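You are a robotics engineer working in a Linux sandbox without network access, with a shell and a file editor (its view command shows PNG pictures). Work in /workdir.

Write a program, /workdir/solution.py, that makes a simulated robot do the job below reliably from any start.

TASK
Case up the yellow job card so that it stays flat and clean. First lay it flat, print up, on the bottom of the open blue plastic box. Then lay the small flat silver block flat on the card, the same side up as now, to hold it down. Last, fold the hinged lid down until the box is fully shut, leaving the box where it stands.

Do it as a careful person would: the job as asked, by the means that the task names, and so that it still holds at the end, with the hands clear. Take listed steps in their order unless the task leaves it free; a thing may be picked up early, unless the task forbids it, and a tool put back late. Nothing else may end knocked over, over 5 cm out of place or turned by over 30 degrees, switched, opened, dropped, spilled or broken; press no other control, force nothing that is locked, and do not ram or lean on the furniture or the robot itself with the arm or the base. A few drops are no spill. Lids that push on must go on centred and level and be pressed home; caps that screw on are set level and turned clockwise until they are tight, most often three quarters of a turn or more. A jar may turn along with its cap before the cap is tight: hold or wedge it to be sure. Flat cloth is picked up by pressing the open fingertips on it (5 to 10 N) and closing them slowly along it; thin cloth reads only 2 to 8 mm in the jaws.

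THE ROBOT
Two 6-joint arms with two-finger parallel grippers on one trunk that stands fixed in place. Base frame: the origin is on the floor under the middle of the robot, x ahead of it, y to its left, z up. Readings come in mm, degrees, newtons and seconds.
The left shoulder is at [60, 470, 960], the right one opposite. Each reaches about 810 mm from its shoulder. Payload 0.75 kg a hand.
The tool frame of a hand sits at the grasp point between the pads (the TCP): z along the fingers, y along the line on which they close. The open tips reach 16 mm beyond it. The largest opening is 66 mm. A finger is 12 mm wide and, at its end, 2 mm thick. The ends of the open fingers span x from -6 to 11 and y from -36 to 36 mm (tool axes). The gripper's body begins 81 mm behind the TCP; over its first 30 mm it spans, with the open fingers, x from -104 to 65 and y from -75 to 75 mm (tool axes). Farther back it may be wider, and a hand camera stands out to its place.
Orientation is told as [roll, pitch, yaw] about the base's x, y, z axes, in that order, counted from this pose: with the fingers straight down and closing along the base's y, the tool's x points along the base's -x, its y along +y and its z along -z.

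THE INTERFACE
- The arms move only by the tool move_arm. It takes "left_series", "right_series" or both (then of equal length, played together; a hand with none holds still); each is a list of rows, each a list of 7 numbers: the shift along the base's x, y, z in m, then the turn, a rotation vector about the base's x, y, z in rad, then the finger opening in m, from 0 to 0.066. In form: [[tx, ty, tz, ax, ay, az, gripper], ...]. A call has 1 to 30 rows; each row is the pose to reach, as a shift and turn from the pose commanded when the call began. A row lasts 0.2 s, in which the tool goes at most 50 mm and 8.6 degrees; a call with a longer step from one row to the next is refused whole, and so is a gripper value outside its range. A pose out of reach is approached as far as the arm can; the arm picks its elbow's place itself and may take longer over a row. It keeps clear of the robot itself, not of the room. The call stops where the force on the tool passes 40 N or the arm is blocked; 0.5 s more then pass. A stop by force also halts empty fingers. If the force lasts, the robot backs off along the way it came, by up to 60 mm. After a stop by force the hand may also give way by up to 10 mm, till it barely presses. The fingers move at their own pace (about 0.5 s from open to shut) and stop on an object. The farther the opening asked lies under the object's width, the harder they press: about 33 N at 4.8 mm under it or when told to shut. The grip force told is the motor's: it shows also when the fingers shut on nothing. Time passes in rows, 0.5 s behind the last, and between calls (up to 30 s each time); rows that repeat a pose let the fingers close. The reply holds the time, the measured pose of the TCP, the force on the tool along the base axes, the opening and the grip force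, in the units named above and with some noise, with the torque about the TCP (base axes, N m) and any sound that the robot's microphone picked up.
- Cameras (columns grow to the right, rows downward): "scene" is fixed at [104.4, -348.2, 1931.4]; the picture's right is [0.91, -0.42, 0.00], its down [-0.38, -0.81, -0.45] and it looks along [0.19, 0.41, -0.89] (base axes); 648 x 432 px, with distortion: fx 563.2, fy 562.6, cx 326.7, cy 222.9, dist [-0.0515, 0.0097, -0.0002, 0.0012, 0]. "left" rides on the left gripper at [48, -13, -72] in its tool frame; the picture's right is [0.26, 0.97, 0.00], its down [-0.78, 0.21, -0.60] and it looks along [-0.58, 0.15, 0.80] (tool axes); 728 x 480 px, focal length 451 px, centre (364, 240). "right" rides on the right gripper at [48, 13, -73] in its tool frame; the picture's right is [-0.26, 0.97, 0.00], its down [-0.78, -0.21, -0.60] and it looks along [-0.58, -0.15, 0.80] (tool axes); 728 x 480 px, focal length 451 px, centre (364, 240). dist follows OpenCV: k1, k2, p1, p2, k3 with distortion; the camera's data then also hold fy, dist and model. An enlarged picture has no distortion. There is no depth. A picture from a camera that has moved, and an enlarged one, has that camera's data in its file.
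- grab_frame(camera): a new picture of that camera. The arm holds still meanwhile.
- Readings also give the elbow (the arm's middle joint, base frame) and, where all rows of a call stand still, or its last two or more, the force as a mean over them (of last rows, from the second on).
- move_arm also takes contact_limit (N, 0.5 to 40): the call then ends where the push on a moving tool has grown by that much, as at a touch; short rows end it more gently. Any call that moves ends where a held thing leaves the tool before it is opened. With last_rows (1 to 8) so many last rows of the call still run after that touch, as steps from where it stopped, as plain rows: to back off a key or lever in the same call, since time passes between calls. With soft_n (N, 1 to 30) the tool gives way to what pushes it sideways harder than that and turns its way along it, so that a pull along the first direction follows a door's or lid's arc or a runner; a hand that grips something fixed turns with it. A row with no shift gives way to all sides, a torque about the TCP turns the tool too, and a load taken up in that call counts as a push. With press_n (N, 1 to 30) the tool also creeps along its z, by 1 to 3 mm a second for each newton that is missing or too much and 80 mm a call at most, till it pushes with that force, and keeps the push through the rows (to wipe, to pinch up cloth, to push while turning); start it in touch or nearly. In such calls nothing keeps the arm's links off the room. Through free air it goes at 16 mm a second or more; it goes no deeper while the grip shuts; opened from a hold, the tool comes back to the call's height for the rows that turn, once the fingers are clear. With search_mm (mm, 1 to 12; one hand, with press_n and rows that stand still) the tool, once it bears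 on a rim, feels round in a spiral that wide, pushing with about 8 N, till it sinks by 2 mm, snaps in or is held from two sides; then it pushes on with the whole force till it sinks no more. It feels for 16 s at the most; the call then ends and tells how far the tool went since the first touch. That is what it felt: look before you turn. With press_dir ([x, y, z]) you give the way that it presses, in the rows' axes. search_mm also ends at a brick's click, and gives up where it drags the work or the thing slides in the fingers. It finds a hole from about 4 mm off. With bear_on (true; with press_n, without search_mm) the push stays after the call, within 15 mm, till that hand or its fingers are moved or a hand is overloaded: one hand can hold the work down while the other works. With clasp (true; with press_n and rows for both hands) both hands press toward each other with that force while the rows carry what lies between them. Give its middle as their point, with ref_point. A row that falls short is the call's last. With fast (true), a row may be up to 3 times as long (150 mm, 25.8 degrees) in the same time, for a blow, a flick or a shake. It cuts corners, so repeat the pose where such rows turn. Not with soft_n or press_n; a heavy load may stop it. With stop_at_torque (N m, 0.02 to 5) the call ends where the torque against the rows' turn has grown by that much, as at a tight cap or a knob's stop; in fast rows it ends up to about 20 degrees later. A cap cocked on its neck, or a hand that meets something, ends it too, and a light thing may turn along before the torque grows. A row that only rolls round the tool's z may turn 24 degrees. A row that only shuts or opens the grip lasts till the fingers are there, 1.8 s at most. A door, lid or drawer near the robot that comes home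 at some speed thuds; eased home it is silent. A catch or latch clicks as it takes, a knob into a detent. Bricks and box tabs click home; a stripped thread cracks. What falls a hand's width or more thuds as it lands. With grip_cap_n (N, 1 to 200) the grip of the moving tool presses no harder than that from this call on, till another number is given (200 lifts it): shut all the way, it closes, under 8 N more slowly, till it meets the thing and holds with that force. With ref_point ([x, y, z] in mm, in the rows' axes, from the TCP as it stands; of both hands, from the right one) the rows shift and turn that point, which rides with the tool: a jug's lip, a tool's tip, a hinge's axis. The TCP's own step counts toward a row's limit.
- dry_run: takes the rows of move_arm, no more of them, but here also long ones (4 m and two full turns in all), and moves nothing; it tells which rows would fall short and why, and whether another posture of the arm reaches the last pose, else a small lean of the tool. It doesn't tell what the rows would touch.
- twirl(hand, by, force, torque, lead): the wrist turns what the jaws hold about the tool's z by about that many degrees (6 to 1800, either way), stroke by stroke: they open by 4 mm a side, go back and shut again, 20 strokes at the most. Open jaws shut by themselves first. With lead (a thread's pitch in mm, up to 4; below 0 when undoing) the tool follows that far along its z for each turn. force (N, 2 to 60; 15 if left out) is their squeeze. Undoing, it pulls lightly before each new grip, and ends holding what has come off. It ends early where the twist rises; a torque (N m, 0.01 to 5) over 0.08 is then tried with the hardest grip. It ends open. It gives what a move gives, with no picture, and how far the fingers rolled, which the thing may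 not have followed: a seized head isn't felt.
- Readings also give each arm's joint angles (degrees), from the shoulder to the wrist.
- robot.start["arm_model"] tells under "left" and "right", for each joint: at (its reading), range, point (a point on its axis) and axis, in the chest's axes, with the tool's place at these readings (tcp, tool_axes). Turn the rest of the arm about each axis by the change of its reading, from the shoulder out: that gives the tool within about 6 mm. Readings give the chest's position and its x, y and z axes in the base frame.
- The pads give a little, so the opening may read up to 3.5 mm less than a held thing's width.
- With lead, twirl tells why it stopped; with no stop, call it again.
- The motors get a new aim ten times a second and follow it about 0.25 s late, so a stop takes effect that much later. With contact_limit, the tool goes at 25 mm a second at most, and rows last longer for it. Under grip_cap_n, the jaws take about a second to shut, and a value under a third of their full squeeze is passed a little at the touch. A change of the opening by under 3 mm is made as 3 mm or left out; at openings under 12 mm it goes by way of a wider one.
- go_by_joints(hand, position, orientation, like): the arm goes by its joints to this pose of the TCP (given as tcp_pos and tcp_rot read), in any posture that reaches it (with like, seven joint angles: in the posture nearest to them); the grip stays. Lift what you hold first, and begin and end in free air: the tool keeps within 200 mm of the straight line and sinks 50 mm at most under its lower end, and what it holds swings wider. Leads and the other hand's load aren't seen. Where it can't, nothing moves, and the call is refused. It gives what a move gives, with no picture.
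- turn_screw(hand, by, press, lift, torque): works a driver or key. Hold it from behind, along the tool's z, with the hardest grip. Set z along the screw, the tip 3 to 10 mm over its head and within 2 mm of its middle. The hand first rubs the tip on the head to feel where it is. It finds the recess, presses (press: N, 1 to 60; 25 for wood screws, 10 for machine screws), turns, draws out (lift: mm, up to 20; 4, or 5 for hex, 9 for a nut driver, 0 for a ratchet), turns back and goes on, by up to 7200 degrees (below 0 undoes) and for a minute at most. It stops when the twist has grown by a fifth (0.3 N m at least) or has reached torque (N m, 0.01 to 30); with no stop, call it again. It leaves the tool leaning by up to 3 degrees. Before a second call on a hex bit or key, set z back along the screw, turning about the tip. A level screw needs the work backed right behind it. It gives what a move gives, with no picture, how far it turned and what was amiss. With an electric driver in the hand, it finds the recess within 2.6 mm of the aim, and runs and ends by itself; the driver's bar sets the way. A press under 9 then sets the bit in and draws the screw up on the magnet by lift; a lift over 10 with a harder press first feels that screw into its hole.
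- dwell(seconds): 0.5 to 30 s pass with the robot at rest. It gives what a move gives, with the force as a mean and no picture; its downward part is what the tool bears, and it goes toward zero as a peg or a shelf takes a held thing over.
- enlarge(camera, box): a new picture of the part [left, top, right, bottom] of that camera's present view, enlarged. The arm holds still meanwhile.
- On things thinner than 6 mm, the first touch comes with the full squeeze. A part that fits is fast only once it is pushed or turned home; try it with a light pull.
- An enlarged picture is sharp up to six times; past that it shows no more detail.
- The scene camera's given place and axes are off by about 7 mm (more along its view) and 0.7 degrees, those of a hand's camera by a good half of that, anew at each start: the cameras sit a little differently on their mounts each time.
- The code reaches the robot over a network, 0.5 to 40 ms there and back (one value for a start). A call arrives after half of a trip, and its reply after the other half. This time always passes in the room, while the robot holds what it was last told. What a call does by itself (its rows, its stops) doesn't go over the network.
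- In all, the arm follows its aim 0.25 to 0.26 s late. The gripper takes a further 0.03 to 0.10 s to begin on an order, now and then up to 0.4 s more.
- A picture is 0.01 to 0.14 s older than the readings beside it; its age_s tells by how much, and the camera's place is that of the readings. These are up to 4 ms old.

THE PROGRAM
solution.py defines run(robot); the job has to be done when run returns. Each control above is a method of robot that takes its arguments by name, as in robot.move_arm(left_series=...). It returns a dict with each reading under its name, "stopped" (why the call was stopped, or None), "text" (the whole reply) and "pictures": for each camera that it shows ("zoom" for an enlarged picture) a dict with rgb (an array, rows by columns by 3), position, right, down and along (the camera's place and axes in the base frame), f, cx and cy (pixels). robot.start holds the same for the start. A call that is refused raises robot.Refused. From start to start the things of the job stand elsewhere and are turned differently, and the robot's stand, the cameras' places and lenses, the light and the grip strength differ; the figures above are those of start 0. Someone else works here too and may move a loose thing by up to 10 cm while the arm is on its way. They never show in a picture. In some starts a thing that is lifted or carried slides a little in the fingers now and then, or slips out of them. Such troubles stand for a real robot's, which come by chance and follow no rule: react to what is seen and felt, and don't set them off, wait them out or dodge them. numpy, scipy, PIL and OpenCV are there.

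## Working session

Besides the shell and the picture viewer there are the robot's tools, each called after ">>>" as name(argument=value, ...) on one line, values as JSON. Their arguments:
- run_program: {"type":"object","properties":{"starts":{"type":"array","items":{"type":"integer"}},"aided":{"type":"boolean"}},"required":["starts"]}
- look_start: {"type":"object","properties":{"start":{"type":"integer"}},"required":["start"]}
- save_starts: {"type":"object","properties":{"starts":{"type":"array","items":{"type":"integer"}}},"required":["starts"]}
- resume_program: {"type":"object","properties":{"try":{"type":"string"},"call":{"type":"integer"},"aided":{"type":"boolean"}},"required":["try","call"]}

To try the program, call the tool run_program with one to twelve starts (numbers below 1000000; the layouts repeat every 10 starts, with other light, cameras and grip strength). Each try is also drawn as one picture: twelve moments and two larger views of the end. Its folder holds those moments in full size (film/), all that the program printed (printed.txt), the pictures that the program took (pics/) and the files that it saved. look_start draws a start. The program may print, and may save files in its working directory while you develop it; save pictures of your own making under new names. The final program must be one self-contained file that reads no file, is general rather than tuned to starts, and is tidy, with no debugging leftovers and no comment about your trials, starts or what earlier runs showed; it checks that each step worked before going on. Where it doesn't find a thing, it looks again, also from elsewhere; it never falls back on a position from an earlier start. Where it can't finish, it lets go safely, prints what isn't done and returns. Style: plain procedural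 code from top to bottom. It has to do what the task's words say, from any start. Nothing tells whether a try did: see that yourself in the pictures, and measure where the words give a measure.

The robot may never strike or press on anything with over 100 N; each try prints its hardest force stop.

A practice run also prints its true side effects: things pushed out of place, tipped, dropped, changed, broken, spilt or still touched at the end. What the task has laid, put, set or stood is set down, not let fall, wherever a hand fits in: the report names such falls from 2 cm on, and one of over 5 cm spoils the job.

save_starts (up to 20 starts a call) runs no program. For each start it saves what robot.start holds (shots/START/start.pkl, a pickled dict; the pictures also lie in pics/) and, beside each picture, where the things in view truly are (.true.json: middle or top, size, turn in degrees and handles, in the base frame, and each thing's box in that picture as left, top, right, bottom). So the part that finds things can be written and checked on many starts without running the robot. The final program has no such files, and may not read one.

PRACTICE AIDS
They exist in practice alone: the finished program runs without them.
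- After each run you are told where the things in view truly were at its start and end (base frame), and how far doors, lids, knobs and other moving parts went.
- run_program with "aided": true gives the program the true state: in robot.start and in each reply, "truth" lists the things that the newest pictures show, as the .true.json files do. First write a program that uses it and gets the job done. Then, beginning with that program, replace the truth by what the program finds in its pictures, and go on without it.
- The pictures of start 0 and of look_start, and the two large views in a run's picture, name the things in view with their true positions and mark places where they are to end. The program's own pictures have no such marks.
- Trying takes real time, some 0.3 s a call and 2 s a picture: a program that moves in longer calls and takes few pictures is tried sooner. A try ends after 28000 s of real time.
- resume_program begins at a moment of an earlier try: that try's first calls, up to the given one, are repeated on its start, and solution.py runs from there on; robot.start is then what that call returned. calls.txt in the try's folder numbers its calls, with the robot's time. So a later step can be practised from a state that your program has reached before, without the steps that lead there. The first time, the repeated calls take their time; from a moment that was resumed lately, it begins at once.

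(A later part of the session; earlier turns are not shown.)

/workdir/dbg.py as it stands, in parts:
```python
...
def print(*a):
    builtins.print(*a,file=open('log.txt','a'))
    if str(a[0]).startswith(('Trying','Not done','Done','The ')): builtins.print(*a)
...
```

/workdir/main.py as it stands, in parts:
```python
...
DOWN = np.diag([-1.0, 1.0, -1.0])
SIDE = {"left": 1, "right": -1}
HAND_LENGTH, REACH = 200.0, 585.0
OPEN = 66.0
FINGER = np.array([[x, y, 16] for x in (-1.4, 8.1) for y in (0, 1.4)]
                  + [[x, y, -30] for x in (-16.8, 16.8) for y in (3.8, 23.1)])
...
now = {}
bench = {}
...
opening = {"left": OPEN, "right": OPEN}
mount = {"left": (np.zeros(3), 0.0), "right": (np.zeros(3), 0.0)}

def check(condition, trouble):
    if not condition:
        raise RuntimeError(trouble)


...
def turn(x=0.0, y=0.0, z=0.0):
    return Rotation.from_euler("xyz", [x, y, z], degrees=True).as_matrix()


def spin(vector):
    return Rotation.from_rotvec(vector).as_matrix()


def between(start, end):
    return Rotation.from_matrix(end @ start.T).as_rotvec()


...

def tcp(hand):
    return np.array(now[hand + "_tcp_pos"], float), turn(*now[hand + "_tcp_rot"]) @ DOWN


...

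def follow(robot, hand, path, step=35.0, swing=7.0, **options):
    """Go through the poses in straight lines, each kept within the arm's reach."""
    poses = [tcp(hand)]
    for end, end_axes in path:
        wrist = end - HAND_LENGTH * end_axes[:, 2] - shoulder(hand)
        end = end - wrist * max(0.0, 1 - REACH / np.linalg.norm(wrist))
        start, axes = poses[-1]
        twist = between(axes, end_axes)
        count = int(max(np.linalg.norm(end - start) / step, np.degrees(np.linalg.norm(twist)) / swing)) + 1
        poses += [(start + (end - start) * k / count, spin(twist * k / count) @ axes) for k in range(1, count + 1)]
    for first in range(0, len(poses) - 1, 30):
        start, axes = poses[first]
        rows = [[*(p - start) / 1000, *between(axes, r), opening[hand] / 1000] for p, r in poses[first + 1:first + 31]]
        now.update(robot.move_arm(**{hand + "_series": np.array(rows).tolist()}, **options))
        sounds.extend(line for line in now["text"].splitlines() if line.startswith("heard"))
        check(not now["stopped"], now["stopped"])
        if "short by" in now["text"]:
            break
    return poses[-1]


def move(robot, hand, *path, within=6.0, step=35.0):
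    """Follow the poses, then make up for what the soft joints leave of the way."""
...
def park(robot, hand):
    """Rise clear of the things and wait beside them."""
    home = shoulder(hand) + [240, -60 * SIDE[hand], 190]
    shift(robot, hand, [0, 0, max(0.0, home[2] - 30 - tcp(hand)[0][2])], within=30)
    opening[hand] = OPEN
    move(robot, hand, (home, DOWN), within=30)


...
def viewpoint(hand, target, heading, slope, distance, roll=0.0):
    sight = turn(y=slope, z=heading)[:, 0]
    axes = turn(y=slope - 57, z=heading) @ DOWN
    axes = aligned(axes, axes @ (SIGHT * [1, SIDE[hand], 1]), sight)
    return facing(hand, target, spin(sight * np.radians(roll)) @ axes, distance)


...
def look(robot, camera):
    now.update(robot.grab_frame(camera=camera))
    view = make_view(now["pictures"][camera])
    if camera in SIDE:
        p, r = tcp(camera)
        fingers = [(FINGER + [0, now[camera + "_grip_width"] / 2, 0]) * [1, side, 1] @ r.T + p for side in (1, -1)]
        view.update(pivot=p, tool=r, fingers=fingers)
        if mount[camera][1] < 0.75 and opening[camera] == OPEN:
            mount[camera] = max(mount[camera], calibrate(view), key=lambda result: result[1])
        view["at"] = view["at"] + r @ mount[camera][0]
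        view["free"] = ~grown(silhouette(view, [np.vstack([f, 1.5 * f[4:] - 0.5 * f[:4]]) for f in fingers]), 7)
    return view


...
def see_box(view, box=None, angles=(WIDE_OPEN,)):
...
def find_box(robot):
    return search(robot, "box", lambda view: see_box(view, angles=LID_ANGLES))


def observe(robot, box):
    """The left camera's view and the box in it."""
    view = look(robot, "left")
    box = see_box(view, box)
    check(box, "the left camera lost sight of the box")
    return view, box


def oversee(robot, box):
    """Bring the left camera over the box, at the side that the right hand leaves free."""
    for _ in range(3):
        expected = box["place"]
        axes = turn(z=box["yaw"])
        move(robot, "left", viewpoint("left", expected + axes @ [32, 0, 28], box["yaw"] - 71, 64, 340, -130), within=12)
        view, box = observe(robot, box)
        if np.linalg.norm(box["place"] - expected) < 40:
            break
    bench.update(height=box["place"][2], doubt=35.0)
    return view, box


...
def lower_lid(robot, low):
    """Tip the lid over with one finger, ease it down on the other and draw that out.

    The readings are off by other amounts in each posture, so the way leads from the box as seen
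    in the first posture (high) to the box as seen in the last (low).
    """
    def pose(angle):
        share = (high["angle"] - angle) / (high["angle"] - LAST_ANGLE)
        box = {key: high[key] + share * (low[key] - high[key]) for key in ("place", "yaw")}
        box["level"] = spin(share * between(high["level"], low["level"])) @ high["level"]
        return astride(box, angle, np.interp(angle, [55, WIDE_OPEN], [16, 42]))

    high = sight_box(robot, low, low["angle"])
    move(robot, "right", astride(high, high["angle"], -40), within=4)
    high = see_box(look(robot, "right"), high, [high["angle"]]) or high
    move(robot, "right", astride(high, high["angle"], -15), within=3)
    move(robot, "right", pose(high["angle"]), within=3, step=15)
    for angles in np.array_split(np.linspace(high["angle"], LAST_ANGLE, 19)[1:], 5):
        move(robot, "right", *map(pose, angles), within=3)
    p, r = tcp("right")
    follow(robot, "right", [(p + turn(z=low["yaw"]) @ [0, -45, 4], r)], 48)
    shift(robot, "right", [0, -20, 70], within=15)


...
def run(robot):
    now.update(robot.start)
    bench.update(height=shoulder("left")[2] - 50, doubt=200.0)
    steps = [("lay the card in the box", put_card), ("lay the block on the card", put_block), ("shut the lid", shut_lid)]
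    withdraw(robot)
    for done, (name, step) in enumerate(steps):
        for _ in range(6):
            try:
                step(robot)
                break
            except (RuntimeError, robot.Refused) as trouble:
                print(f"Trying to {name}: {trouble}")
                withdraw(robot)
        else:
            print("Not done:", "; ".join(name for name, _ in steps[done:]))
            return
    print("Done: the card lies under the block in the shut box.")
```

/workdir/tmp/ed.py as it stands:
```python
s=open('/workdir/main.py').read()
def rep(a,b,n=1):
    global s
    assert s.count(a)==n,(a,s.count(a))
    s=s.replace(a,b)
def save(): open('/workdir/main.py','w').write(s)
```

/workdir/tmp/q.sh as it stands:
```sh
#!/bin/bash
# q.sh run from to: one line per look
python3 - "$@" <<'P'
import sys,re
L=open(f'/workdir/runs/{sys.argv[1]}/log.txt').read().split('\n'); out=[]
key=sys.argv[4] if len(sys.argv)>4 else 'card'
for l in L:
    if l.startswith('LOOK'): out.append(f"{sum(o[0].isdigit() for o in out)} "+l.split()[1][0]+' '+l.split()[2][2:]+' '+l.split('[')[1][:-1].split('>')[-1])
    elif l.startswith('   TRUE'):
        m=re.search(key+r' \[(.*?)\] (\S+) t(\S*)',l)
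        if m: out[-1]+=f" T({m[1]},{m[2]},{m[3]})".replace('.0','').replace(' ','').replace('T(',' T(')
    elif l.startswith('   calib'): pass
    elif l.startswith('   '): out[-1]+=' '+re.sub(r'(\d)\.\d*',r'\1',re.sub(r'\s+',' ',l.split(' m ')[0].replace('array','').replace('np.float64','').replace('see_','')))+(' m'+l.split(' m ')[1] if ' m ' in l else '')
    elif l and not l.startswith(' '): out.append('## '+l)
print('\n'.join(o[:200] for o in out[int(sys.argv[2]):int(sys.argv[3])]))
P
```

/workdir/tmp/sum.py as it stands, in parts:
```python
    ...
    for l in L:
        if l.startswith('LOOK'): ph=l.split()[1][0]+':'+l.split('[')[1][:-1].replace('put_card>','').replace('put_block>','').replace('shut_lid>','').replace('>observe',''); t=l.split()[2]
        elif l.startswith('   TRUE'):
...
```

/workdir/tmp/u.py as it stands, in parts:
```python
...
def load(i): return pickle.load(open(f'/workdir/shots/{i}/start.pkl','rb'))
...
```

```bash
cd /workdir && python3 - <<'E'
import glob,numpy as np
Q=np.array([eval(l)[2] for f in glob.glob('runs/022_*/fr.txt') for l in open(f)]); print(Q.min(0),Q.max(0))
exec(open('tmp/ed.py').read())
rep('''mount = {"left"''','''offsets = {"left": np.zeros(7), "right": np.zeros(7)}
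mount = {"left"''',1)
rep('''def tcp(hand):
    return np.array(now[hand + "_tcp_pos"], float), turn(*now[hand + "_tcp_rot"]) @ DOWN
''','''def forward(hand, joints):
    """The tool's pose at these joint angles, and how it changes with each of them."""
    model, place, axes, hinges = now["arm_model"][hand], np.array(now["chest position"], float), np.eye(3), []
    for point, axis, angle in zip(np.array(model["point"]), np.array(model["axis"]), np.subtract(joints, model["at"])):
        hinges.append((place + axes @ point, axes @ axis))
        bend = spin(axis * np.radians(angle))
        place, axes = place + axes @ (point - bend @ point), axes @ bend
    place = place + axes @ model["tcp"]
    slopes = [np.r_[np.cross(axis, place - point), HAND_LENGTH * axis] for point, axis in hinges]
    return place, axes @ np.transpose(model["tool_axes"]), np.radians(slopes).T


def error(hand, joints, offset):
    """The shift and turn from the pose read at these joint angles to the true one, given the joints' offsets."""
    read, true = forward(hand, joints), forward(hand, joints + offset)
    return true[0] - read[0], true[1] @ read[1].T


def tcp(hand):
    by, twist = error(hand, now[hand + "_joint angles"], offsets[hand])
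    return now[hand + "_tcp_pos"] + by, twist @ turn(*now[hand + "_tcp_rot"]) @ DOWN


def as_read(hand, poses):
    """What the arm will read as it passes through these true poses."""
    joints, readings = now[hand + "_joint angles"] + offsets[hand], []
    for p, r in poses:
        for _ in range(2):
            place, axes, slopes = forward(hand, joints)
            gap = np.r_[p - place, HAND_LENGTH * between(axes, r)]
            joints = joints + np.linalg.solve(slopes.T @ slopes + 0.1 * np.eye(7), slopes.T @ gap)
        by, twist = error(hand, joints - offsets[hand], offsets[hand])
        readings.append((p - by, twist.T @ r))
    return readings
''',1)
rep('swing=7.0','swing=6.5',1)
rep('''    for first in range(0, len(poses) - 1, 30):
        start, axes = poses[first]
        rows = [[*(p - start) / 1000, *between(axes, r), opening[hand] / 1000] for p, r in poses[first + 1:first + 31]]
''','''    for first in range(0, len(poses) - 1, 30):
        (start, axes), *ahead = as_read(hand, poses[first:first + 31])
        rows = [[*(p - start) / 1000, *between(axes, r), opening[hand] / 1000] for p, r in ahead]
''',1)
rep('''        view.update(pivot=p, tool=r, fingers=fingers)
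''','''        twist = error(camera, now[camera + "_joint angles"], offsets[camera])[1]
        view.update(at=p + twist @ (view["at"] - now[camera + "_tcp_pos"]), axes=view["axes"] @ twist.T,
                    pivot=p, tool=r, fingers=fingers)
''',1)
rep('''def observe(robot, box):''','''def survey(robot):
    """Look at the box from several sides, and find the joints' offsets with which all views agree."""
    offsets.update(left=np.zeros(7), right=np.zeros(7))
    box, sightings = find_box(robot), []
    target = box["place"] + turn(z=box["yaw"]) @ [32, 0, 35]
    for hand, side in SIDE.items():
        for heading, slope, roll in ((33, 53, 73), (71, 64, 130), (100, 52, 205)):
            move(robot, hand, viewpoint(hand, target, box["yaw"] - side * heading, slope, 350, -side * roll), within=30)
            seen = see_box(look(robot, hand), box, [box["angle"]])
            if seen:
                sightings.append((hand, now[hand + "_joint angles"], *tcp(hand), seen))
        park(robot, hand)
        check(sum(sighting[0] == hand for sighting in sightings) > 1, f"the {hand} camera does not find the box")
    check(np.linalg.norm(find_box(robot)["place"] - box["place"]) < 20, "the box was moved")

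    def misfit(x):
        trial = dict(zip(SIDE, x[:14].reshape(2, 7)))
        gaps = [x / (2 * OFFSET_SPREAD + [10, 10, 10, 1])]
        for hand, joints, p, r, seen in sightings:
            by, twist = error(hand, joints, trial[hand])
            gaps += [(p + by + twist @ (seen["origin"] - p) - box["place"] - x[14:17]) / 4,
                     np.degrees(between(twist @ seen["axes"], turn(z=box["yaw"] + x[17]))) / 0.7]
        return np.concatenate(gaps)

    x = least_squares(misfit, np.zeros(18), loss="soft_l1", f_scale=1.5, max_nfev=40).x
    offsets.update(left=x[:7], right=x[7:14])
    bench.update(height=box["place"][2] + x[16], doubt=40.0)


def observe(robot, box):''',1)
rep('''    bench.update(height=box["place"][2], doubt=35.0)
''','',1)
rep('''OPEN = 66.0
''','''OFFSET_SPREAD = [2.0, 1.2, 1.2, 1.2, 4.0, 2.0, 2.5]
OPEN = 66.0
''',1)
rep('''    steps = [("lay the card in the box", put_card), ("lay the block on the card", put_block), ("shut the lid", shut_lid)]
''','''    steps = [("find the box", survey), ("lay the card in the box", put_card),
             ("lay the block on the card", put_block), ("shut the lid", shut_lid)]
''',1)
rep('[0, -45, 4], r)], 48)','[0, -43, 4], r)], 48)',1)
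save()
s=open('dbg.py').read()
s+='''_survey=survey
def survey(robot):
    _survey(robot); print('offsets',{h:o[[0,1,3,4,5,6]] for h,o in offsets.items()},bench)
'''
open('dbg.py','w').write(s)
E
cat main.py dbg.py stress.py > solution.py; python3 -c "
import main as m,pickle,numpy as np,time
m.now.update(pickle.load(open('shots/1/start.pkl','rb'))); m.offsets['right'][4]=9
p,r=m.tcp('right'); print(p,m.forward('right',m.now['right_joint angles'])[0]); t=time.time()
R=m.as_read('right',[(p+[10*k,30*k,0],m.turn(x=5*k)@r) for k in range(10)]); print(time.time()-t,R[0][0],R[-1][0]-p)"
```

```text
[-51.3 -26.1   0.   37.3 -22.4  19.2 -67.6] [ 66.2  46.9   0.  129.2  95.2 122.2 128. ]
[ 299.45538138 -440.22514427 1159.56107288] [ 300.1799872  -469.66692979 1157.29314285]
0.012028932571411133 [ 300.18282073 -469.79270331 1157.29778798] [ 99.29526197 251.23118331 -21.81541854]
```

>>> run_program(starts=[61,70], aided=true)

```text
start 61: the program ran to its end; ended at 214 s after 172 calls; force stops 0; side effects: none; picture: runs/025_start61/film.png
truly, at the start (base frame, mm): job card middle [440.0, -220.0, 901.0], turned -90.0 degrees; lunch box top [460.0, 20.0, 904.0], turned -90.0 degrees; gauge block middle [420.0, 230.0, 904.0], turned 0.0 degrees; lunch box lid middle [572.0, 20.0, 1010.0], turned to 105.0 degrees (shut 0.0, open 105.0); lunch box middle [460.0, 20.0, 921.0], turned -90.0 degrees
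truly, at the end (base frame, mm): job card middle [460.0, 40.0, 905.0], turned -91.0 degrees; lunch box top [461.0, 23.0, 904.0], turned -90.0 degrees; gauge block middle [464.0, 37.0, 911.0], turned -48.0 degrees; lunch box lid middle [458.0, 23.0, 967.0], turned to -0.0 degrees (shut 0.0, open 105.0); parts carton middle [460.0, 520.0, 935.0], turned -88.0 degrees
truly, parts that move: lunch box lid turns from 0 (shut) to 105 (open) degrees: 105 at the start, -0 to 105 on the way, -0 at the end; stamps drawer slides from 0 (shut) to 368 (open) mm: 0 at the start, 0 to 0 on the way, 0 at the end; job clock punch button slides from 0 (shut) to 5 (open) mm: -0 at the start, -0 to -0 on the way, -0 at the end; job clock mode dial turns from 0 (shut) to 70 (open) degrees: -0 at the start, -0 to -0 on the way, -0 at the end
Done: the card lies under the block in the shut box.

start 70: the program ran to its end; ended at 213 s after 169 calls; force stops 0; side effects: none; picture: runs/025_start70/film.png
truly, at the start (base frame, mm): job card middle [390.0, -170.0, 901.0], turned -90.0 degrees; lunch box top [410.0, 70.0, 904.0], turned -90.0 degrees; gauge block middle [370.0, 280.0, 904.0], turned 0.0 degrees; lunch box lid middle [522.0, 70.0, 1010.0], turned to 105.0 degrees (shut 0.0, open 105.0); lunch box middle [410.0, 70.0, 921.0], turned -90.0 degrees; rubber stamp middle [570.0, 250.0, 939.0], turned -90.0 degrees
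truly, at the end (base frame, mm): job card middle [410.0, 88.0, 905.0], turned -92.0 degrees; lunch box top [413.0, 71.0, 904.0], turned -90.0 degrees; gauge block middle [414.0, 86.0, 911.0], turned -48.0 degrees; lunch box lid middle [411.0, 71.0, 967.0], turned to -0.0 degrees (shut 0.0, open 105.0); parts carton middle [410.0, 570.0, 935.0], turned -88.0 degrees; rubber stamp middle [570.0, 250.0, 939.0], turned -90.0 degrees; lunch box middle [413.0, 71.0, 921.0], turned -90.0 degrees
truly, parts that move: lunch box lid turns from 0 (shut) to 105 (open) degrees: 105 at the start, -0 to 105 on the way, -0 at the end; stamps drawer slides from 0 (shut) to 368 (open) mm: 0 at the start, 0 to 0 on the way, 0 at the end; job clock mode dial turns from 0 (shut) to 70 (open) degrees: -0 at the start, -0 to -0 on the way, -0 at the end
Done: the card lies under the block in the shut box.
```

```bash
cd /workdir && cp main.py main_v4.py; for s in 61 70; do grep -h '^bent\|^offsets' runs/025_start$s/log.txt | sed 's/array//g; s/  */ /g'; done; tmp/q.sh 025_start70 2 60 | cut -c1-190 | sed 's/  */ /g'; python3 tmp/sum.py 025
```

```text
bent left [-3.3 0.2 -0.3 5.9 0.4 2.9]
bent right [ 2.5 -0.8 1. -4.5 -1.4 1.7]
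offsets {'left': ([-3.8, 0.1, -0.2, 7.7, -0.9, -0.1]), 'right': ([ 2.9, -0. , -0.2, -6.9, -1.6, -2.6])} {'height': np.float64(901.0714615054515), 'doubt': 40.0}
bent left [-3.6 1.1 -1.3 6.5 1.9 1.9]
bent right [ 2.5 1.4 -1.6 -4.6 2.3 -2. ]
offsets {'left': ([-4.6, -0. , -0.4, 7.8, 1.8, -1. ]), 'right': ([-0.5, -0.5, -0.4, 5.3, 0.5, -3.7])} {'height': np.float64(899.9514128368354), 'doubt': 40.0}
0 s 4.3 search T(390,-170,901,-90,0) box [420 82 901] yaw -0 lean [-0 0] m0.90 105.0
1 l 6.9 survey T(390,-170,901,-90,0) box [401 66 885] yaw -1 lean [ 6 -3] m0.55 105.0
2 l 9.2 survey T(390,-170,901,-90,0) box [395 58 875] yaw -1 lean [ 7 -2] m0.65 105.0
3 l 11.7 survey T(390,-170,901,-90,0) box [385 51 873 ] yaw -2 lean [ 8 -0] m0.78 105.0
4 r 20.0 survey T(390,-170,901,-90,0) box [428 64 885] yaw -2 lean [-3 -0] m0.55 105.0
5 r 22.5 survey T(390,-170,901,-90,0) box [424 72 880] yaw -2 lean [-4 0] m0.59 105.0
6 r 25.1 survey T(390,-170,901,-90,0) box [412 79 879] yaw -0 lean [-5 1] m0.64 105.0
7 s 30.3 search T(390,-170,901,-90,0) box [419 81 901] yaw -0 lean [-0 0 ] m0.90 105.0
## offsets {'left': array([-4.6, -0. , -0.4, 7.8, 1.8, -1. ]), 'right': array([-0.5, -0.5, -0.4, 5.3, 0.5, -3.7])} {'height': np.float64(899.9514128368354), 'doubt': 40.0}
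8 s 30.3 search T(390,-170,901,-90,0) box [419 81 901] yaw -0 lean [-0 0 ] m0.90 105.0
9 l 34.6 observe T(390,-170,901,-90,0) box [410 73 902] yaw 0 lean [ 0 -0] m0.52 105.0 card_in None
10 s 38.6 search T(390,-170,901,-90,0) card [ 391 -154 905] yaw -0 lean [-0 -0] m0.92 
11 r 41.2 slide_to_edge T(390,-170,901,-90,0) card [ 392 -165 904] yaw 0 lean [-0 -0] m0.95 edge (([ 392, -391, 904]), (-0))
12 r 43.9 drag T(390,-170,901,-90,0) card [ 394 -166 904] yaw 0 lean [-0 0] m0.92 
13 r 47.2 drag T(390,-170,901,-90,0) card [ 393 -165 905] yaw 0 lean [-0 -0] m0.65 
14 r 50.8 drag T(390,-170,901,-90,0) card [ 394 -165 905] yaw 0 lean [-0 -0] m0.60 
15 r 58.5 slide_to_edge T(393,-337,901,-91,0) card [ 391 -330 903] yaw -1 lean [-0 -0] m0.95 edge (([ 391, -392, 903]), (-0))
16 r 61.1 drag T(393,-337,901,-91,0) card [ 394 -331 904] yaw -1 lean [-0 0] m0.92 
17 r 63.7 drag T(393,-337,901,-91,0) card [ 394 -331 905] yaw -1 lean [-0 -0 ] m0.69 
18 r 67.4 drag T(393,-336,901,-91,0) card [ 394 -331 905] yaw -1 lean [-0 -0 ] m0.64 
19 r 73.7 slide_to_edge T(393,-379,901,-91,0) card [ 389 -371 903] yaw -0 lean [-0 -0] m0.95 edge (([ 389, -391, 903]), (-0))
20 l 77.0 observe T(393,-379,901,-91,0) box [411 72 902] yaw 0 lean [ 0 -0] m0.57 105.0
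21 r 81.9 take_card T(393,-379,901,-91,0) card [ 399 -362 906] yaw -0 lean [-0 -0] m0.95 edge (([ 399, -390, 906]), (5))
22 l 91.5 observe T(404,-124,1010,-89,31) box [411 73 902] yaw 0 lean [ 0 -0] m0.58 105.0
23 l 93.8 observe T(405,62,1003,-90,31) box [411 71 903] yaw 0 lean [ 1 -0] m0.49 105.0
24 l 93.8 observe T(406,62,1003,-90,31) box [411 71 903] yaw 1 lean [ 1 -0] m0.48 105.0 card_in origin [ -5 -7 102] rpy [-31 -3 1] m0.83 tool in box [-15 -47 127 ] tip on card [-10 -31 1]
25 l 95.5 observe T(409,84,988,-90,30) box [411 71 903] yaw 1 lean [ 1 -0] m0.47 105.0 card_in origin [-2 14 87] rpy [-31 -0 -0] m0.84 tool in box [-11 -26 113] tip on card [ -9 -32 1] to
26 l 97.8 observe T(409,85,951,-90,28) box [410 72 902] yaw 0 lean [ 0 -0] m0.53 105.0 card_in origin [-1 14 50] rpy [-29 -0 0] m0.84 tool in box [-11 -27 74] tip on card [-10 -32 1] tool
27 l 112.3 observe T(407,87,905,-93,0) box [410 72 902] yaw 0 lean [ 0 -0] m0.57 105.0 card_in origin [-3 16 4] rpy [-0 -0 -2] m0.94
28 s 112.3 search T(407,87,905,-93,0) box [420 82 899 ] yaw -0 lean [-0 0] m0.87 105.0
29 l 113.5 observe T(407,87,905,-93,0) box [410 73 902] yaw 0 lean [ 0 -0] m0.52 105.0 card_in origin [-3 15 4] rpy [ 0 -0 -2] m0.92 block_on_card False card_in origin [-3 15 4] rpy [ 0 
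30 s 117.4 search T(407,87,905,-93,0) block [376 287 909] yaw 90 lean [ 0 -0] m0.67 
31 l 119.1 take_block T(407,87,905,-93,0) block [364 284 913] yaw -89 lean [-0 -0] m0.89 
32 l 120.9 take_block T(407,87,905,-93,0) block [367 283 911] yaw -89 lean [-0 -1] m0.92 
33 l 122.3 take_block T(407,87,905,-93,0) block [368 284 911] yaw -90 lean [-0 -1] m0.91 
34 l 129.6 lay_block T(407,87,905,-93,0) card [409 90 908] yaw -2 lean [0 0] m0.46 
35 l 148.9 observe T(407,87,905,-93,0) box [410 73 902 ] yaw 0 lean [ 0 -0] m0.61 105.0 card_in origin [-3 16 5 ] rpy [-0 0 -2] m0.86 block_on_card True
36 s 152.7 search T(407,87,905,-93,0) box [419 84 900] yaw -0 lean [-0 -0 ] m0.77 105.0
37 r 156.9 sight_box T(407,87,905,-93,0) box [412 75 901] yaw 0 lean [-0 -0] m0.49 105.0
38 r 161.2 sight_box T(407,87,905,-93,0) box [410 80 901] yaw 0 lean [-0 0] m0.57 105.0
39 r 164.8 lower_lid T(407,87,905,-93,0) box [410 81 902] yaw 0 lean [-0 -0] m0.46 105.0
40 r 179.6 sight_box T(407,87,905,-93,0) box [412 75 902] yaw -0 lean [-0 0] m0.71 2.5
41 r 209.2 sight_box T(410,88,905,-92,0) box [411 75 896] yaw 0 lean [-0 -1] m0.72 2.5
## Done: the card lies under the block in the shut box.
025_start61 card [-1. 17.] y-1 z905 t0 blk [ 4. -3.  6.] t0
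025_start70 card [-3. 17.] y-2 z905 t0 blk [ 4. -2.  6.] t0 BOX[3, 1, 0]@r:sight_box,t=209.2
low matches: {'l:lay_card/box': (0.49, 0.54), 'l:lay_card>see_held_card/box': (0.47, 0.5), 'l:lay_block/card': (0.46, 0.48), 'r:sight_box/box': (0.46, 0.68), 'r:lower_lid/box': (0.42, 0.44)}
```

>>> run_program(starts=[62,63,64,65,66,67,68,69,80,71], aided=true)

```text
start 62: the program ran to its end; ended at 210 s after 169 calls; force stops 0; side effects: none; picture: runs/026_start62/film.png
truly, at the start (base frame, mm): job card middle [390.0, -270.0, 901.0], turned -90.0 degrees; lunch box top [410.0, -30.0, 904.0], turned -90.0 degrees; gauge block middle [370.0, 180.0, 904.0], turned 0.0 degrees; lunch box lid middle [522.0, -30.0, 1010.0], turned to 105.0 degrees (shut 0.0, open 105.0); lunch box middle [410.0, -30.0, 921.0], turned -90.0 degrees; rubber stamp middle [570.0, 150.0, 939.0], turned -90.0 degrees
truly, at the end (base frame, mm): job card middle [409.0, -11.0, 905.0], turned -91.0 degrees; lunch box top [411.0, -29.0, 904.0], turned -89.0 degrees; gauge block middle [413.0, -15.0, 911.0], turned -55.0 degrees; lunch box lid middle [408.0, -29.0, 967.0], turned to -0.0 degrees (shut 0.0, open 105.0); parts carton middle [410.0, 470.0, 935.0], turned -88.0 degrees; parts carton middle [410.0, 730.0, 935.0], turned -90.0 degrees; rubber stamp middle [570.0, 150.0, 939.0], turned -90.0 degrees
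truly, parts that move: lunch box lid turns from 0 (shut) to 105 (open) degrees: 105 at the start, -0 to 105 on the way, -0 at the end; stamps drawer slides from 0 (shut) to 368 (open) mm: 0 at the start, 0 to 0 on the way, 0 at the end; job clock punch button slides from 0 (shut) to 5 (open) mm: -0 at the start, -0 to -0 on the way, -0 at the end; job clock mode dial turns from 0 (shut) to 70 (open) degrees: -0 at the start, -0 to -0 on the way, -0 at the end
Done: the card lies under the block in the shut box.

start 63: the program ran to its end; ended at 214 s after 173 calls; force stops 0; side effects: none; picture: runs/026_start63/film.png
truly, at the start (base frame, mm): job card middle [390.0, -270.0, 901.0], turned -90.0 degrees; lunch box top [410.0, -30.0, 904.0], turned -90.0 degrees; gauge block middle [370.0, 180.0, 904.0], turned 0.0 degrees; lunch box lid middle [522.0, -30.0, 1010.0], turned to 105.0 degrees (shut 0.0, open 105.0); parts carton middle [410.0, 470.0, 935.0], turned -88.0 degrees; lunch box middle [410.0, -30.0, 921.0], turned -90.0 degrees; parts carton middle [410.0, 730.0, 935.0], turned -90.0 degrees
truly, at the end (base frame, mm): job card middle [410.0, -8.0, 905.0], turned -91.0 degrees; lunch box top [411.0, -29.0, 904.0], turned -89.0 degrees; gauge block middle [415.0, -13.0, 911.0], turned -55.0 degrees; lunch box lid middle [409.0, -29.0, 967.0], turned to -0.0 degrees (shut 0.0, open 105.0)
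truly, parts that move: lunch box lid turns from 0 (shut) to 105 (open) degrees: 105 at the start, -0 to 105 on the way, -0 at the end; stamps drawer slides from 0 (shut) to 368 (open) mm: 0 at the start, 0 to 0 on the way, 0 at the end; job clock mode dial turns from 0 (shut) to 70 (open) degrees: -0 at the start, -0 to -0 on the way, -0 at the end; job clock punch button slides from 0 (shut) to 5 (open) mm: -0 at the start, -0 to -0 on the way, -0 at the end
Done: the card lies under the block in the shut box.

start 64: the program ran to its end; ended at 228 s after 179 calls; force stops 0; side effects: none; picture: runs/026_start64/film.png
truly, at the start (base frame, mm): job card middle [440.0, -220.0, 901.0], turned -90.0 degrees; lunch box top [460.0, 20.0, 904.0], turned -90.0 degrees; gauge block middle [420.0, 230.0, 904.0], turned 0.0 degrees; lunch box lid middle [572.0, 20.0, 1010.0], turned to 105.0 degrees (shut 0.0, open 105.0); lunch box middle [460.0, 20.0, 921.0], turned -90.0 degrees; rubber stamp middle [620.0, 200.0, 939.0], turned -90.0 degrees
truly, at the end (base frame, mm): job card middle [459.0, 37.0, 905.0], turned -89.0 degrees; lunch box top [461.0, 22.0, 904.0], turned -89.0 degrees; gauge block middle [463.0, 33.0, 911.0], turned -48.0 degrees; lunch box lid middle [458.0, 22.0, 967.0], turned to -0.0 degrees (shut 0.0, open 105.0)
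truly, parts that move: lunch box lid turns from 0 (shut) to 105 (open) degrees: 105 at the start, -0 to 105 on the way, -0 at the end; stamps drawer slides from 0 (shut) to 368 (open) mm: 0 at the start, 0 to 0 on the way, 0 at the end; job clock mode dial turns from 0 (shut) to 70 (open) degrees: -0 at the start, -0 to -0 on the way, -0 at the end; job clock punch button slides from 0 (shut) to 5 (open) mm: -0 at the start, -0 to -0 on the way, -0 at the end
Done: the card lies under the block in the shut box.

start 65: the program ran to its end; ended at 380 s after 327 calls; force stops 0; side effects: gauge block tipped; gauge block was dropped, not set down; picture: runs/026_start65/film.png
truly, at the start (base frame, mm): job card middle [440.0, -220.0, 901.0], turned -90.0 degrees; lunch box top [460.0, 20.0, 904.0], turned -90.0 degrees; gauge block middle [420.0, 230.0, 904.0], turned 0.0 degrees; lunch box lid middle [572.0, 20.0, 1010.0], turned to 105.0 degrees (shut 0.0, open 105.0); lunch box middle [460.0, 20.0, 921.0], turned -90.0 degrees
truly, at the end (base frame, mm): job card middle [457.0, 37.0, 905.0], turned -92.0 degrees; lunch box top [460.0, 20.0, 904.0], turned -90.0 degrees; gauge block middle [397.0, 186.0, 917.0], turned 94.0 degrees; lunch box lid middle [572.0, 20.0, 1010.0], turned to 105.0 degrees (shut 0.0, open 105.0); parts carton middle [460.0, 520.0, 935.0], turned -88.0 degrees; rubber stamp middle [620.0, 200.0, 939.0], turned -90.0 degrees
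truly, parts that move: lunch box lid turns from 0 (shut) to 105 (open) degrees: 105 at the start, 105 to 105 on the way, 105 at the end; stamps drawer slides from 0 (shut) to 368 (open) mm: 0 at the start, 0 to 0 on the way, 0 at the end; job clock mode dial turns from 0 (shut) to 70 (open) degrees: -0 at the start, -0 to -0 on the way, -0 at the end
Trying to lay the block on the card: stopped in row 5 (left hand): the held thing left the tool; the commanded pose is now the measured one
Trying to lay the block on the card: the block is not to be seen
Trying to lay the block on the card: the block is not to be seen
Trying to lay the block on the card: the block is not to be seen
Trying to lay the block on the card: the block is not to be seen
Trying to lay the block on the card: the block is not to be seen
Not done: lay the block on the card; shut the lid

start 66: the program ran to its end; ended at 210 s after 167 calls; force stops 0; side effects: none; picture: runs/026_start66/film.png
truly, at the start (base frame, mm): job card middle [440.0, -220.0, 901.0], turned -90.0 degrees; lunch box top [460.0, 20.0, 904.0], turned -90.0 degrees; gauge block middle [420.0, 230.0, 904.0], turned 0.0 degrees; lunch box lid middle [572.0, 20.0, 1010.0], turned to 105.0 degrees (shut 0.0, open 105.0); lunch box middle [460.0, 20.0, 921.0], turned -90.0 degrees; rubber stamp middle [620.0, 200.0, 939.0], turned -90.0 degrees
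truly, at the end (base frame, mm): job card middle [460.0, 38.0, 905.0], turned -90.0 degrees; lunch box top [461.0, 21.0, 904.0], turned -90.0 degrees; gauge block middle [467.0, 36.0, 911.0], turned -48.0 degrees; lunch box lid middle [458.0, 21.0, 967.0], turned to -0.0 degrees (shut 0.0, open 105.0); parts carton middle [460.0, 520.0, 935.0], turned -88.0 degrees
truly, parts that move: lunch box lid turns from 0 (shut) to 105 (open) degrees: 105 at the start, -0 to 105 on the way, -0 at the end; stamps drawer slides from 0 (shut) to 368 (open) mm: 0 at the start, 0 to 0 on the way, 0 at the end; job clock punch button slides from 0 (shut) to 5 (open) mm: -0 at the start, -0 to -0 on the way, -0 at the end; job clock mode dial turns from 0 (shut) to 70 (open) degrees: -0 at the start, -0 to -0 on the way, -0 at the end
Done: the card lies under the block in the shut box.

start 67: the program ran to its end; ended at 217 s after 175 calls; force stops 0; side effects: none; picture: runs/026_start67/film.png
truly, at the start (base frame, mm): job card middle [440.0, -220.0, 901.0], turned -90.0 degrees; lunch box top [460.0, 20.0, 904.0], turned -90.0 degrees; gauge block middle [420.0, 230.0, 904.0], turned 0.0 degrees; lunch box lid middle [572.0, 20.0, 1010.0], turned to 105.0 degrees (shut 0.0, open 105.0); lunch box middle [460.0, 20.0, 921.0], turned -90.0 degrees
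truly, at the end (base frame, mm): job card middle [457.0, 40.0, 905.0], turned -90.0 degrees; lunch box top [461.0, 21.0, 904.0], turned -89.0 degrees; gauge block middle [459.0, 37.0, 911.0], turned -48.0 degrees; lunch box lid middle [458.0, 21.0, 967.0], turned to -0.0 degrees (shut 0.0, open 105.0); parts carton middle [460.0, 520.0, 935.0], turned -88.0 degrees
truly, parts that move: lunch box lid turns from 0 (shut) to 105 (open) degrees: 105 at the start, -0 to 105 on the way, -0 at the end; stamps drawer slides from 0 (shut) to 368 (open) mm: 0 at the start, 0 to 0 on the way, 0 at the end; job clock punch button slides from 0 (shut) to 5 (open) mm: -0 at the start, -0 to -0 on the way, -0 at the end; job clock mode dial turns from 0 (shut) to 70 (open) degrees: -0 at the start, -0 to -0 on the way, -0 at the end
Done: the card lies under the block in the shut box.

start 68: the program ran to its end; ended at 216 s after 171 calls; force stops 0; side effects: none; picture: runs/026_start68/film.png
truly, at the start (base frame, mm): job card middle [440.0, -220.0, 901.0], turned -90.0 degrees; lunch box top [460.0, 20.0, 904.0], turned -90.0 degrees; gauge block middle [420.0, 230.0, 904.0], turned 0.0 degrees; lunch box lid middle [572.0, 20.0, 1010.0], turned to 105.0 degrees (shut 0.0, open 105.0); lunch box middle [460.0, 20.0, 921.0], turned -90.0 degrees
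truly, at the end (base frame, mm): job card middle [462.0, 41.0, 905.0], turned -90.0 degrees; lunch box top [462.0, 22.0, 904.0], turned -90.0 degrees; gauge block middle [465.0, 36.0, 911.0], turned -48.0 degrees; lunch box lid middle [459.0, 22.0, 967.0], turned to -0.0 degrees (shut 0.0, open 105.0); parts carton middle [460.0, 520.0, 935.0], turned -88.0 degrees
truly, parts that move: lunch box lid turns from 0 (shut) to 105 (open) degrees: 105 at the start, -0 to 105 on the way, -0 at the end; stamps drawer slides from 0 (shut) to 368 (open) mm: 0 at the start, 0 to 0 on the way, 0 at the end; job clock punch button slides from 0 (shut) to 5 (open) mm: -0 at the start, -0 to -0 on the way, -0 at the end; job clock mode dial turns from 0 (shut) to 70 (open) degrees: -0 at the start, -0 to -0 on the way, -0 at the end
Done: the card lies under the block in the shut box.

start 69: the program ran to its end; ended at 204 s after 161 calls; force stops 0; side effects: none; picture: runs/026_start69/film.png
truly, at the start (base frame, mm): job card middle [390.0, -220.0, 901.0], turned -90.0 degrees; lunch box top [410.0, 20.0, 904.0], turned -90.0 degrees; gauge block middle [370.0, 230.0, 904.0], turned 0.0 degrees; lunch box lid middle [522.0, 20.0, 1010.0], turned to 105.0 degrees (shut 0.0, open 105.0); parts carton middle [410.0, 520.0, 935.0], turned -88.0 degrees; parts carton middle [410.0, 780.0, 935.0], turned -90.0 degrees; rubber stamp middle [570.0, 200.0, 939.0], turned -90.0 degrees
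truly, at the end (base frame, mm): job card middle [411.0, 41.0, 905.0], turned -91.0 degrees; lunch box top [411.0, 21.0, 904.0], turned -90.0 degrees; gauge block middle [412.0, 37.0, 911.0], turned -52.0 degrees; lunch box lid middle [409.0, 21.0, 967.0], turned to -0.0 degrees (shut 0.0, open 105.0); parts carton middle [410.0, 520.0, 935.0], turned -88.0 degrees; rubber stamp middle [570.0, 200.0, 939.0], turned -90.0 degrees; parts carton middle [410.0, 780.0, 935.0], turned -90.0 degrees
truly, parts that move: lunch box lid turns from 0 (shut) to 105 (open) degrees: 105 at the start, -0 to 105 on the way, -0 at the end; stamps drawer slides from 0 (shut) to 368 (open) mm: 0 at the start, 0 to 0 on the way, 0 at the end; job clock mode dial turns from 0 (shut) to 70 (open) degrees: -0 at the start, -0 to -0 on the way, -0 at the end; job clock punch button slides from 0 (shut) to 5 (open) mm: -0 at the start, -0 to -0 on the way, -0 at the end
Done: the card lies under the block in the shut box.

start 80: the program ran to its end; ended at 209 s after 172 calls; force stops 0; side effects: none; picture: runs/026_start80/film.png
truly, at the start (base frame, mm): job card middle [390.0, -170.0, 901.0], turned -90.0 degrees; lunch box top [410.0, 70.0, 904.0], turned -90.0 degrees; gauge block middle [370.0, 280.0, 904.0], turned 0.0 degrees; lunch box lid middle [522.0, 70.0, 1010.0], turned to 105.0 degrees (shut 0.0, open 105.0); lunch box middle [410.0, 70.0, 921.0], turned -90.0 degrees; rubber stamp middle [570.0, 250.0, 939.0], turned -90.0 degrees
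truly, at the end (base frame, mm): job card middle [410.0, 89.0, 905.0], turned -91.0 degrees; lunch box top [411.0, 71.0, 904.0], turned -90.0 degrees; gauge block middle [411.0, 87.0, 911.0], turned -49.0 degrees; lunch box lid middle [409.0, 71.0, 967.0], turned to -0.0 degrees (shut 0.0, open 105.0); parts carton middle [410.0, 570.0, 935.0], turned -88.0 degrees; rubber stamp middle [570.0, 250.0, 939.0], turned -90.0 degrees; lunch box middle [411.0, 71.0, 921.0], turned -90.0 degrees
truly, parts that move: lunch box lid turns from 0 (shut) to 105 (open) degrees: 105 at the start, -0 to 105 on the way, -0 at the end; stamps drawer slides from 0 (shut) to 368 (open) mm: 0 at the start, 0 to 0 on the way, 0 at the end; job clock punch button slides from 0 (shut) to 5 (open) mm: -0 at the start, -0 to -0 on the way, -0 at the end; job clock mode dial turns from 0 (shut) to 70 (open) degrees: -0 at the start, -0 to -0 on the way, -0 at the end
Done: the card lies under the block in the shut box.

start 71: the program ran to its end; ended at 266 s after 220 calls; force stops 0; side effects: none; picture: runs/026_start71/film.png
truly, at the start (base frame, mm): job card middle [440.0, -220.0, 901.0], turned -90.0 degrees; lunch box top [460.0, 20.0, 904.0], turned -90.0 degrees; gauge block middle [420.0, 230.0, 904.0], turned 0.0 degrees; lunch box lid middle [572.0, 20.0, 1010.0], turned to 105.0 degrees (shut 0.0, open 105.0); lunch box middle [460.0, 20.0, 921.0], turned -90.0 degrees
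truly, at the end (base frame, mm): job card middle [457.0, 34.0, 905.0], turned -90.0 degrees; lunch box top [461.0, 21.0, 904.0], turned -90.0 degrees; gauge block middle [461.0, 32.0, 911.0], turned -48.0 degrees; lunch box lid middle [458.0, 21.0, 967.0], turned to -0.0 degrees (shut 0.0, open 105.0); parts carton middle [460.0, 520.0, 935.0], turned -88.0 degrees
truly, parts that move: lunch box lid turns from 0 (shut) to 105 (open) degrees: 105 at the start, -0 to 105 on the way, -0 at the end; stamps drawer slides from 0 (shut) to 368 (open) mm: 0 at the start, 0 to 0 on the way, 0 at the end; job clock punch button slides from 0 (shut) to 5 (open) mm: -0 at the start, -0 to -0 on the way, -0 at the end; job clock mode dial turns from 0 (shut) to 70 (open) degrees: -0 at the start, -0 to -0 on the way, -0 at the end
Trying to lay the block on the card: stopped in row 1 (left hand): the held thing left the tool; the commanded pose is now the measured one
Trying to lay the block on the card: stopped in row 1 (left hand): the held thing left the tool; the commanded pose is now the measured one
Done: the card lies under the block in the shut box.
```

```bash
cd /workdir && python3 tmp/sum.py 026 | cut -c1-200; for r in 026_start65 026_start71 022_start52 021_start42; do echo == $r; grep -n -B4 "left the tool; the" runs/$r/log.txt | grep ' l t=' | sed 's/put_block>//; s/  */ /g' | cut -c1-140; tmp/q.sh $r 0 200 block | grep -A3 '^## Try' | grep -m2 'T(' | cut -c1-80; done
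```

```text
026_start62 card [-2. 18.] y-2 z905 t0 blk [ 4. -4.  6.] t0
026_start63 card [-1. 21.] y-2 z905 t0 blk [ 5. -5.  6.] t0
026_start64 card [-2. 15.] y0 z905 t0 blk [ 4. -4.  6.] t0 see_cardNone@r:slide_to_edge>drag,t=50.8
026_start65 card [-3. 17.] y-2 z905 t0 blk [-60. 149.  12.] t90 <stopped in row 5 (left hand): the held thing left > see_blockNone@s:search,t=145.3 see_blockNone@l:search,t=147.3 see_blockNone@r:searc
026_start66 card [-1. 17.] y0 z905 t0 blk [ 7. -2.  6.] t0
026_start67 card [-4. 19.] y-1 z905 t0 blk [ 2. -3.  6.] t0
026_start68 card [ 0. 19.] y0 z905 t0 blk [ 3. -5.  6.] t0
026_start69 card [ 0. 20.] y-1 z905 t0 blk [ 1. -4.  6.] t0
026_start71 card [-4. 13.] y0 z905 t0 blk [ 4. -2.  6.] t0 block[-10, 11, 0]t0@t=133.6 block[-31, 34, 0]t0@t=135.8 <stopped in row 1 (left hand): the held thing left > <stopped in row 1 (left hand): t
026_start80 card [-1. 18.] y-1 z905 t0 blk [ 1. -2.  6.] t0
low matches: {'r:survey>survey/box': (0.39, 0.58), 'l:oversee/box': (0.48, 0.57), 'r:slide_to_edge>drag/card': (0.49, 0.7), 'l:lay_card/box': (0.42, 0.52), 'l:lay_card>see_held_card/box': (0.42, 0.5),
== 026_start65
195- l t=128.3 [take_block>grip] [413.2 228. 926.4] err [ 1. 0.9 -0.2] 0.3 F 8 w 24.1 
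196- l t=129.2 [take_block] [410.6 230.3 932.3] err [ -2.5 2.3 -19.1] 2.2 F 10 w 24.1 
197- l t=130.1 [take_block] [413.6 227.5 950.8] err [ 0.4 -0.5 -0.7] 0.6 F 10 w 24.1 
198- l t=131.1 [lay_block] [415.8 225.6 989.6] err [ 2.2 -1.9 -2.3] 0.1 F 9 w 24.1 
199: l t=133.0 [lay_block] [ 418.2 150.6 1008. ] err [-3.6 80.2 11.3] 24.1 F 7 w 0.0 stopped in row 5 (left hand): the held thing left the t
33 s 138.2 search T(397,186,917,94,90)  box [467 11 906 ] yaw -0 lean [-0 -0] m0
34 l 141.4 observe T(397,186,917,94,90)  box [459 16 904] yaw 0 lean [ 0 -0] m0.
== 026_start71
212- l t=145.3 [take_block>grip] [375.8 277.7 917.1] err [-0.3 -0.4 -0.1] 0.6 F 1 w 24.0 
213- l t=146.3 [take_block] [373.3 279.4 932.2] err [-2.5 1.8 -9.9] 1.5 F 9 w 24.8 
214: l t=147.3 [take_block] [373.2 278.8 934.5] err [-2.6 1.1 -7.5] 1.6 F 4 w 0.0 stopped in row 1 (left hand): the held thing left the tool
247- l t=166.1 [take_block>grip] [374.6 280.5 920.1] err [ 0.8 0.2 -0.7] 0.2 F 6 w 24.0 
248- l t=167.0 [take_block] [371.6 282.9 930.2] err [ -3. 2.4 -15. ] 1.8 F 9 w 25.0 
249: l t=168.1 [take_block] [371.4 282.3 933.1] err [ -3.2 1.8 -12.1] 1.5 F 3 w 0.0 stopped in row 1 (left hand): the held thing left the to
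35 s 152.1 search T(377,279,904,-2,0)  box [472 49 900] yaw -0 lean [-1 0] m0.86
36 l 155.4 observe T(377,279,904,-2,0)  box [462 21 900] yaw -0 lean [-0 0] m0.5
== 022_start52
165- l t=104.0 [take_block>grip] [365. 179.3 919.1] err [ 0.5 0.4 -0.2] 0.1 F 8 w 23.9 
166- l t=105.0 [take_block] [362. 182.5 925.5] err [ -3. 3.2 -18.6] 2.3 F 10 w 23.9 
167: l t=106.7 [take_block] [365.3 178.8 944.6] err [ 0.3 -0.5 0.5] 0.3 F 2 w 0.0 stopped in row 2 (left hand): the held thing left the tool
27 s 112.1 search T(368,182,904,-1,0)  box [414 -52 888] yaw -0 lean [0 0] m0.91
28 l 115.1 observe T(368,182,904,-1,0)  box [412 -31 898] yaw 0 lean [ 0 -0] m0.
== 021_start42
135- l t=81.5 [take_block>grip] [365.8 179.5 920.8] err [ 0.5 0.2 -0.2] 0.4 F 9 w 24.1 
136- l t=82.4 [take_block] [363.4 182.9 926.3] err [ -2.4 3.4 -19.5] 2.5 F 11 w 24.1 
137- l t=83.3 [take_block] [365.8 178.8 945.2] err [ 0. -0.7 -0.6] 0.5 F 10 w 24.1 
138: l t=85.0 [lay_block] [366.7 177.6 988.3] err [ 0.9 -1.2 1.1] 0.4 F 2 w 0.0 stopped in row 2 (left hand): the held thing left the tool; 
22 s 89.8 search T(370,181,904,0,0)  box [425 -24 898] yaw 0 lean [-0 0] m0.90 1
23 l 92.8 observe T(370,181,904,0,0)  box [412 -32 899] yaw 0 lean [ 0 -0] m0.50
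```

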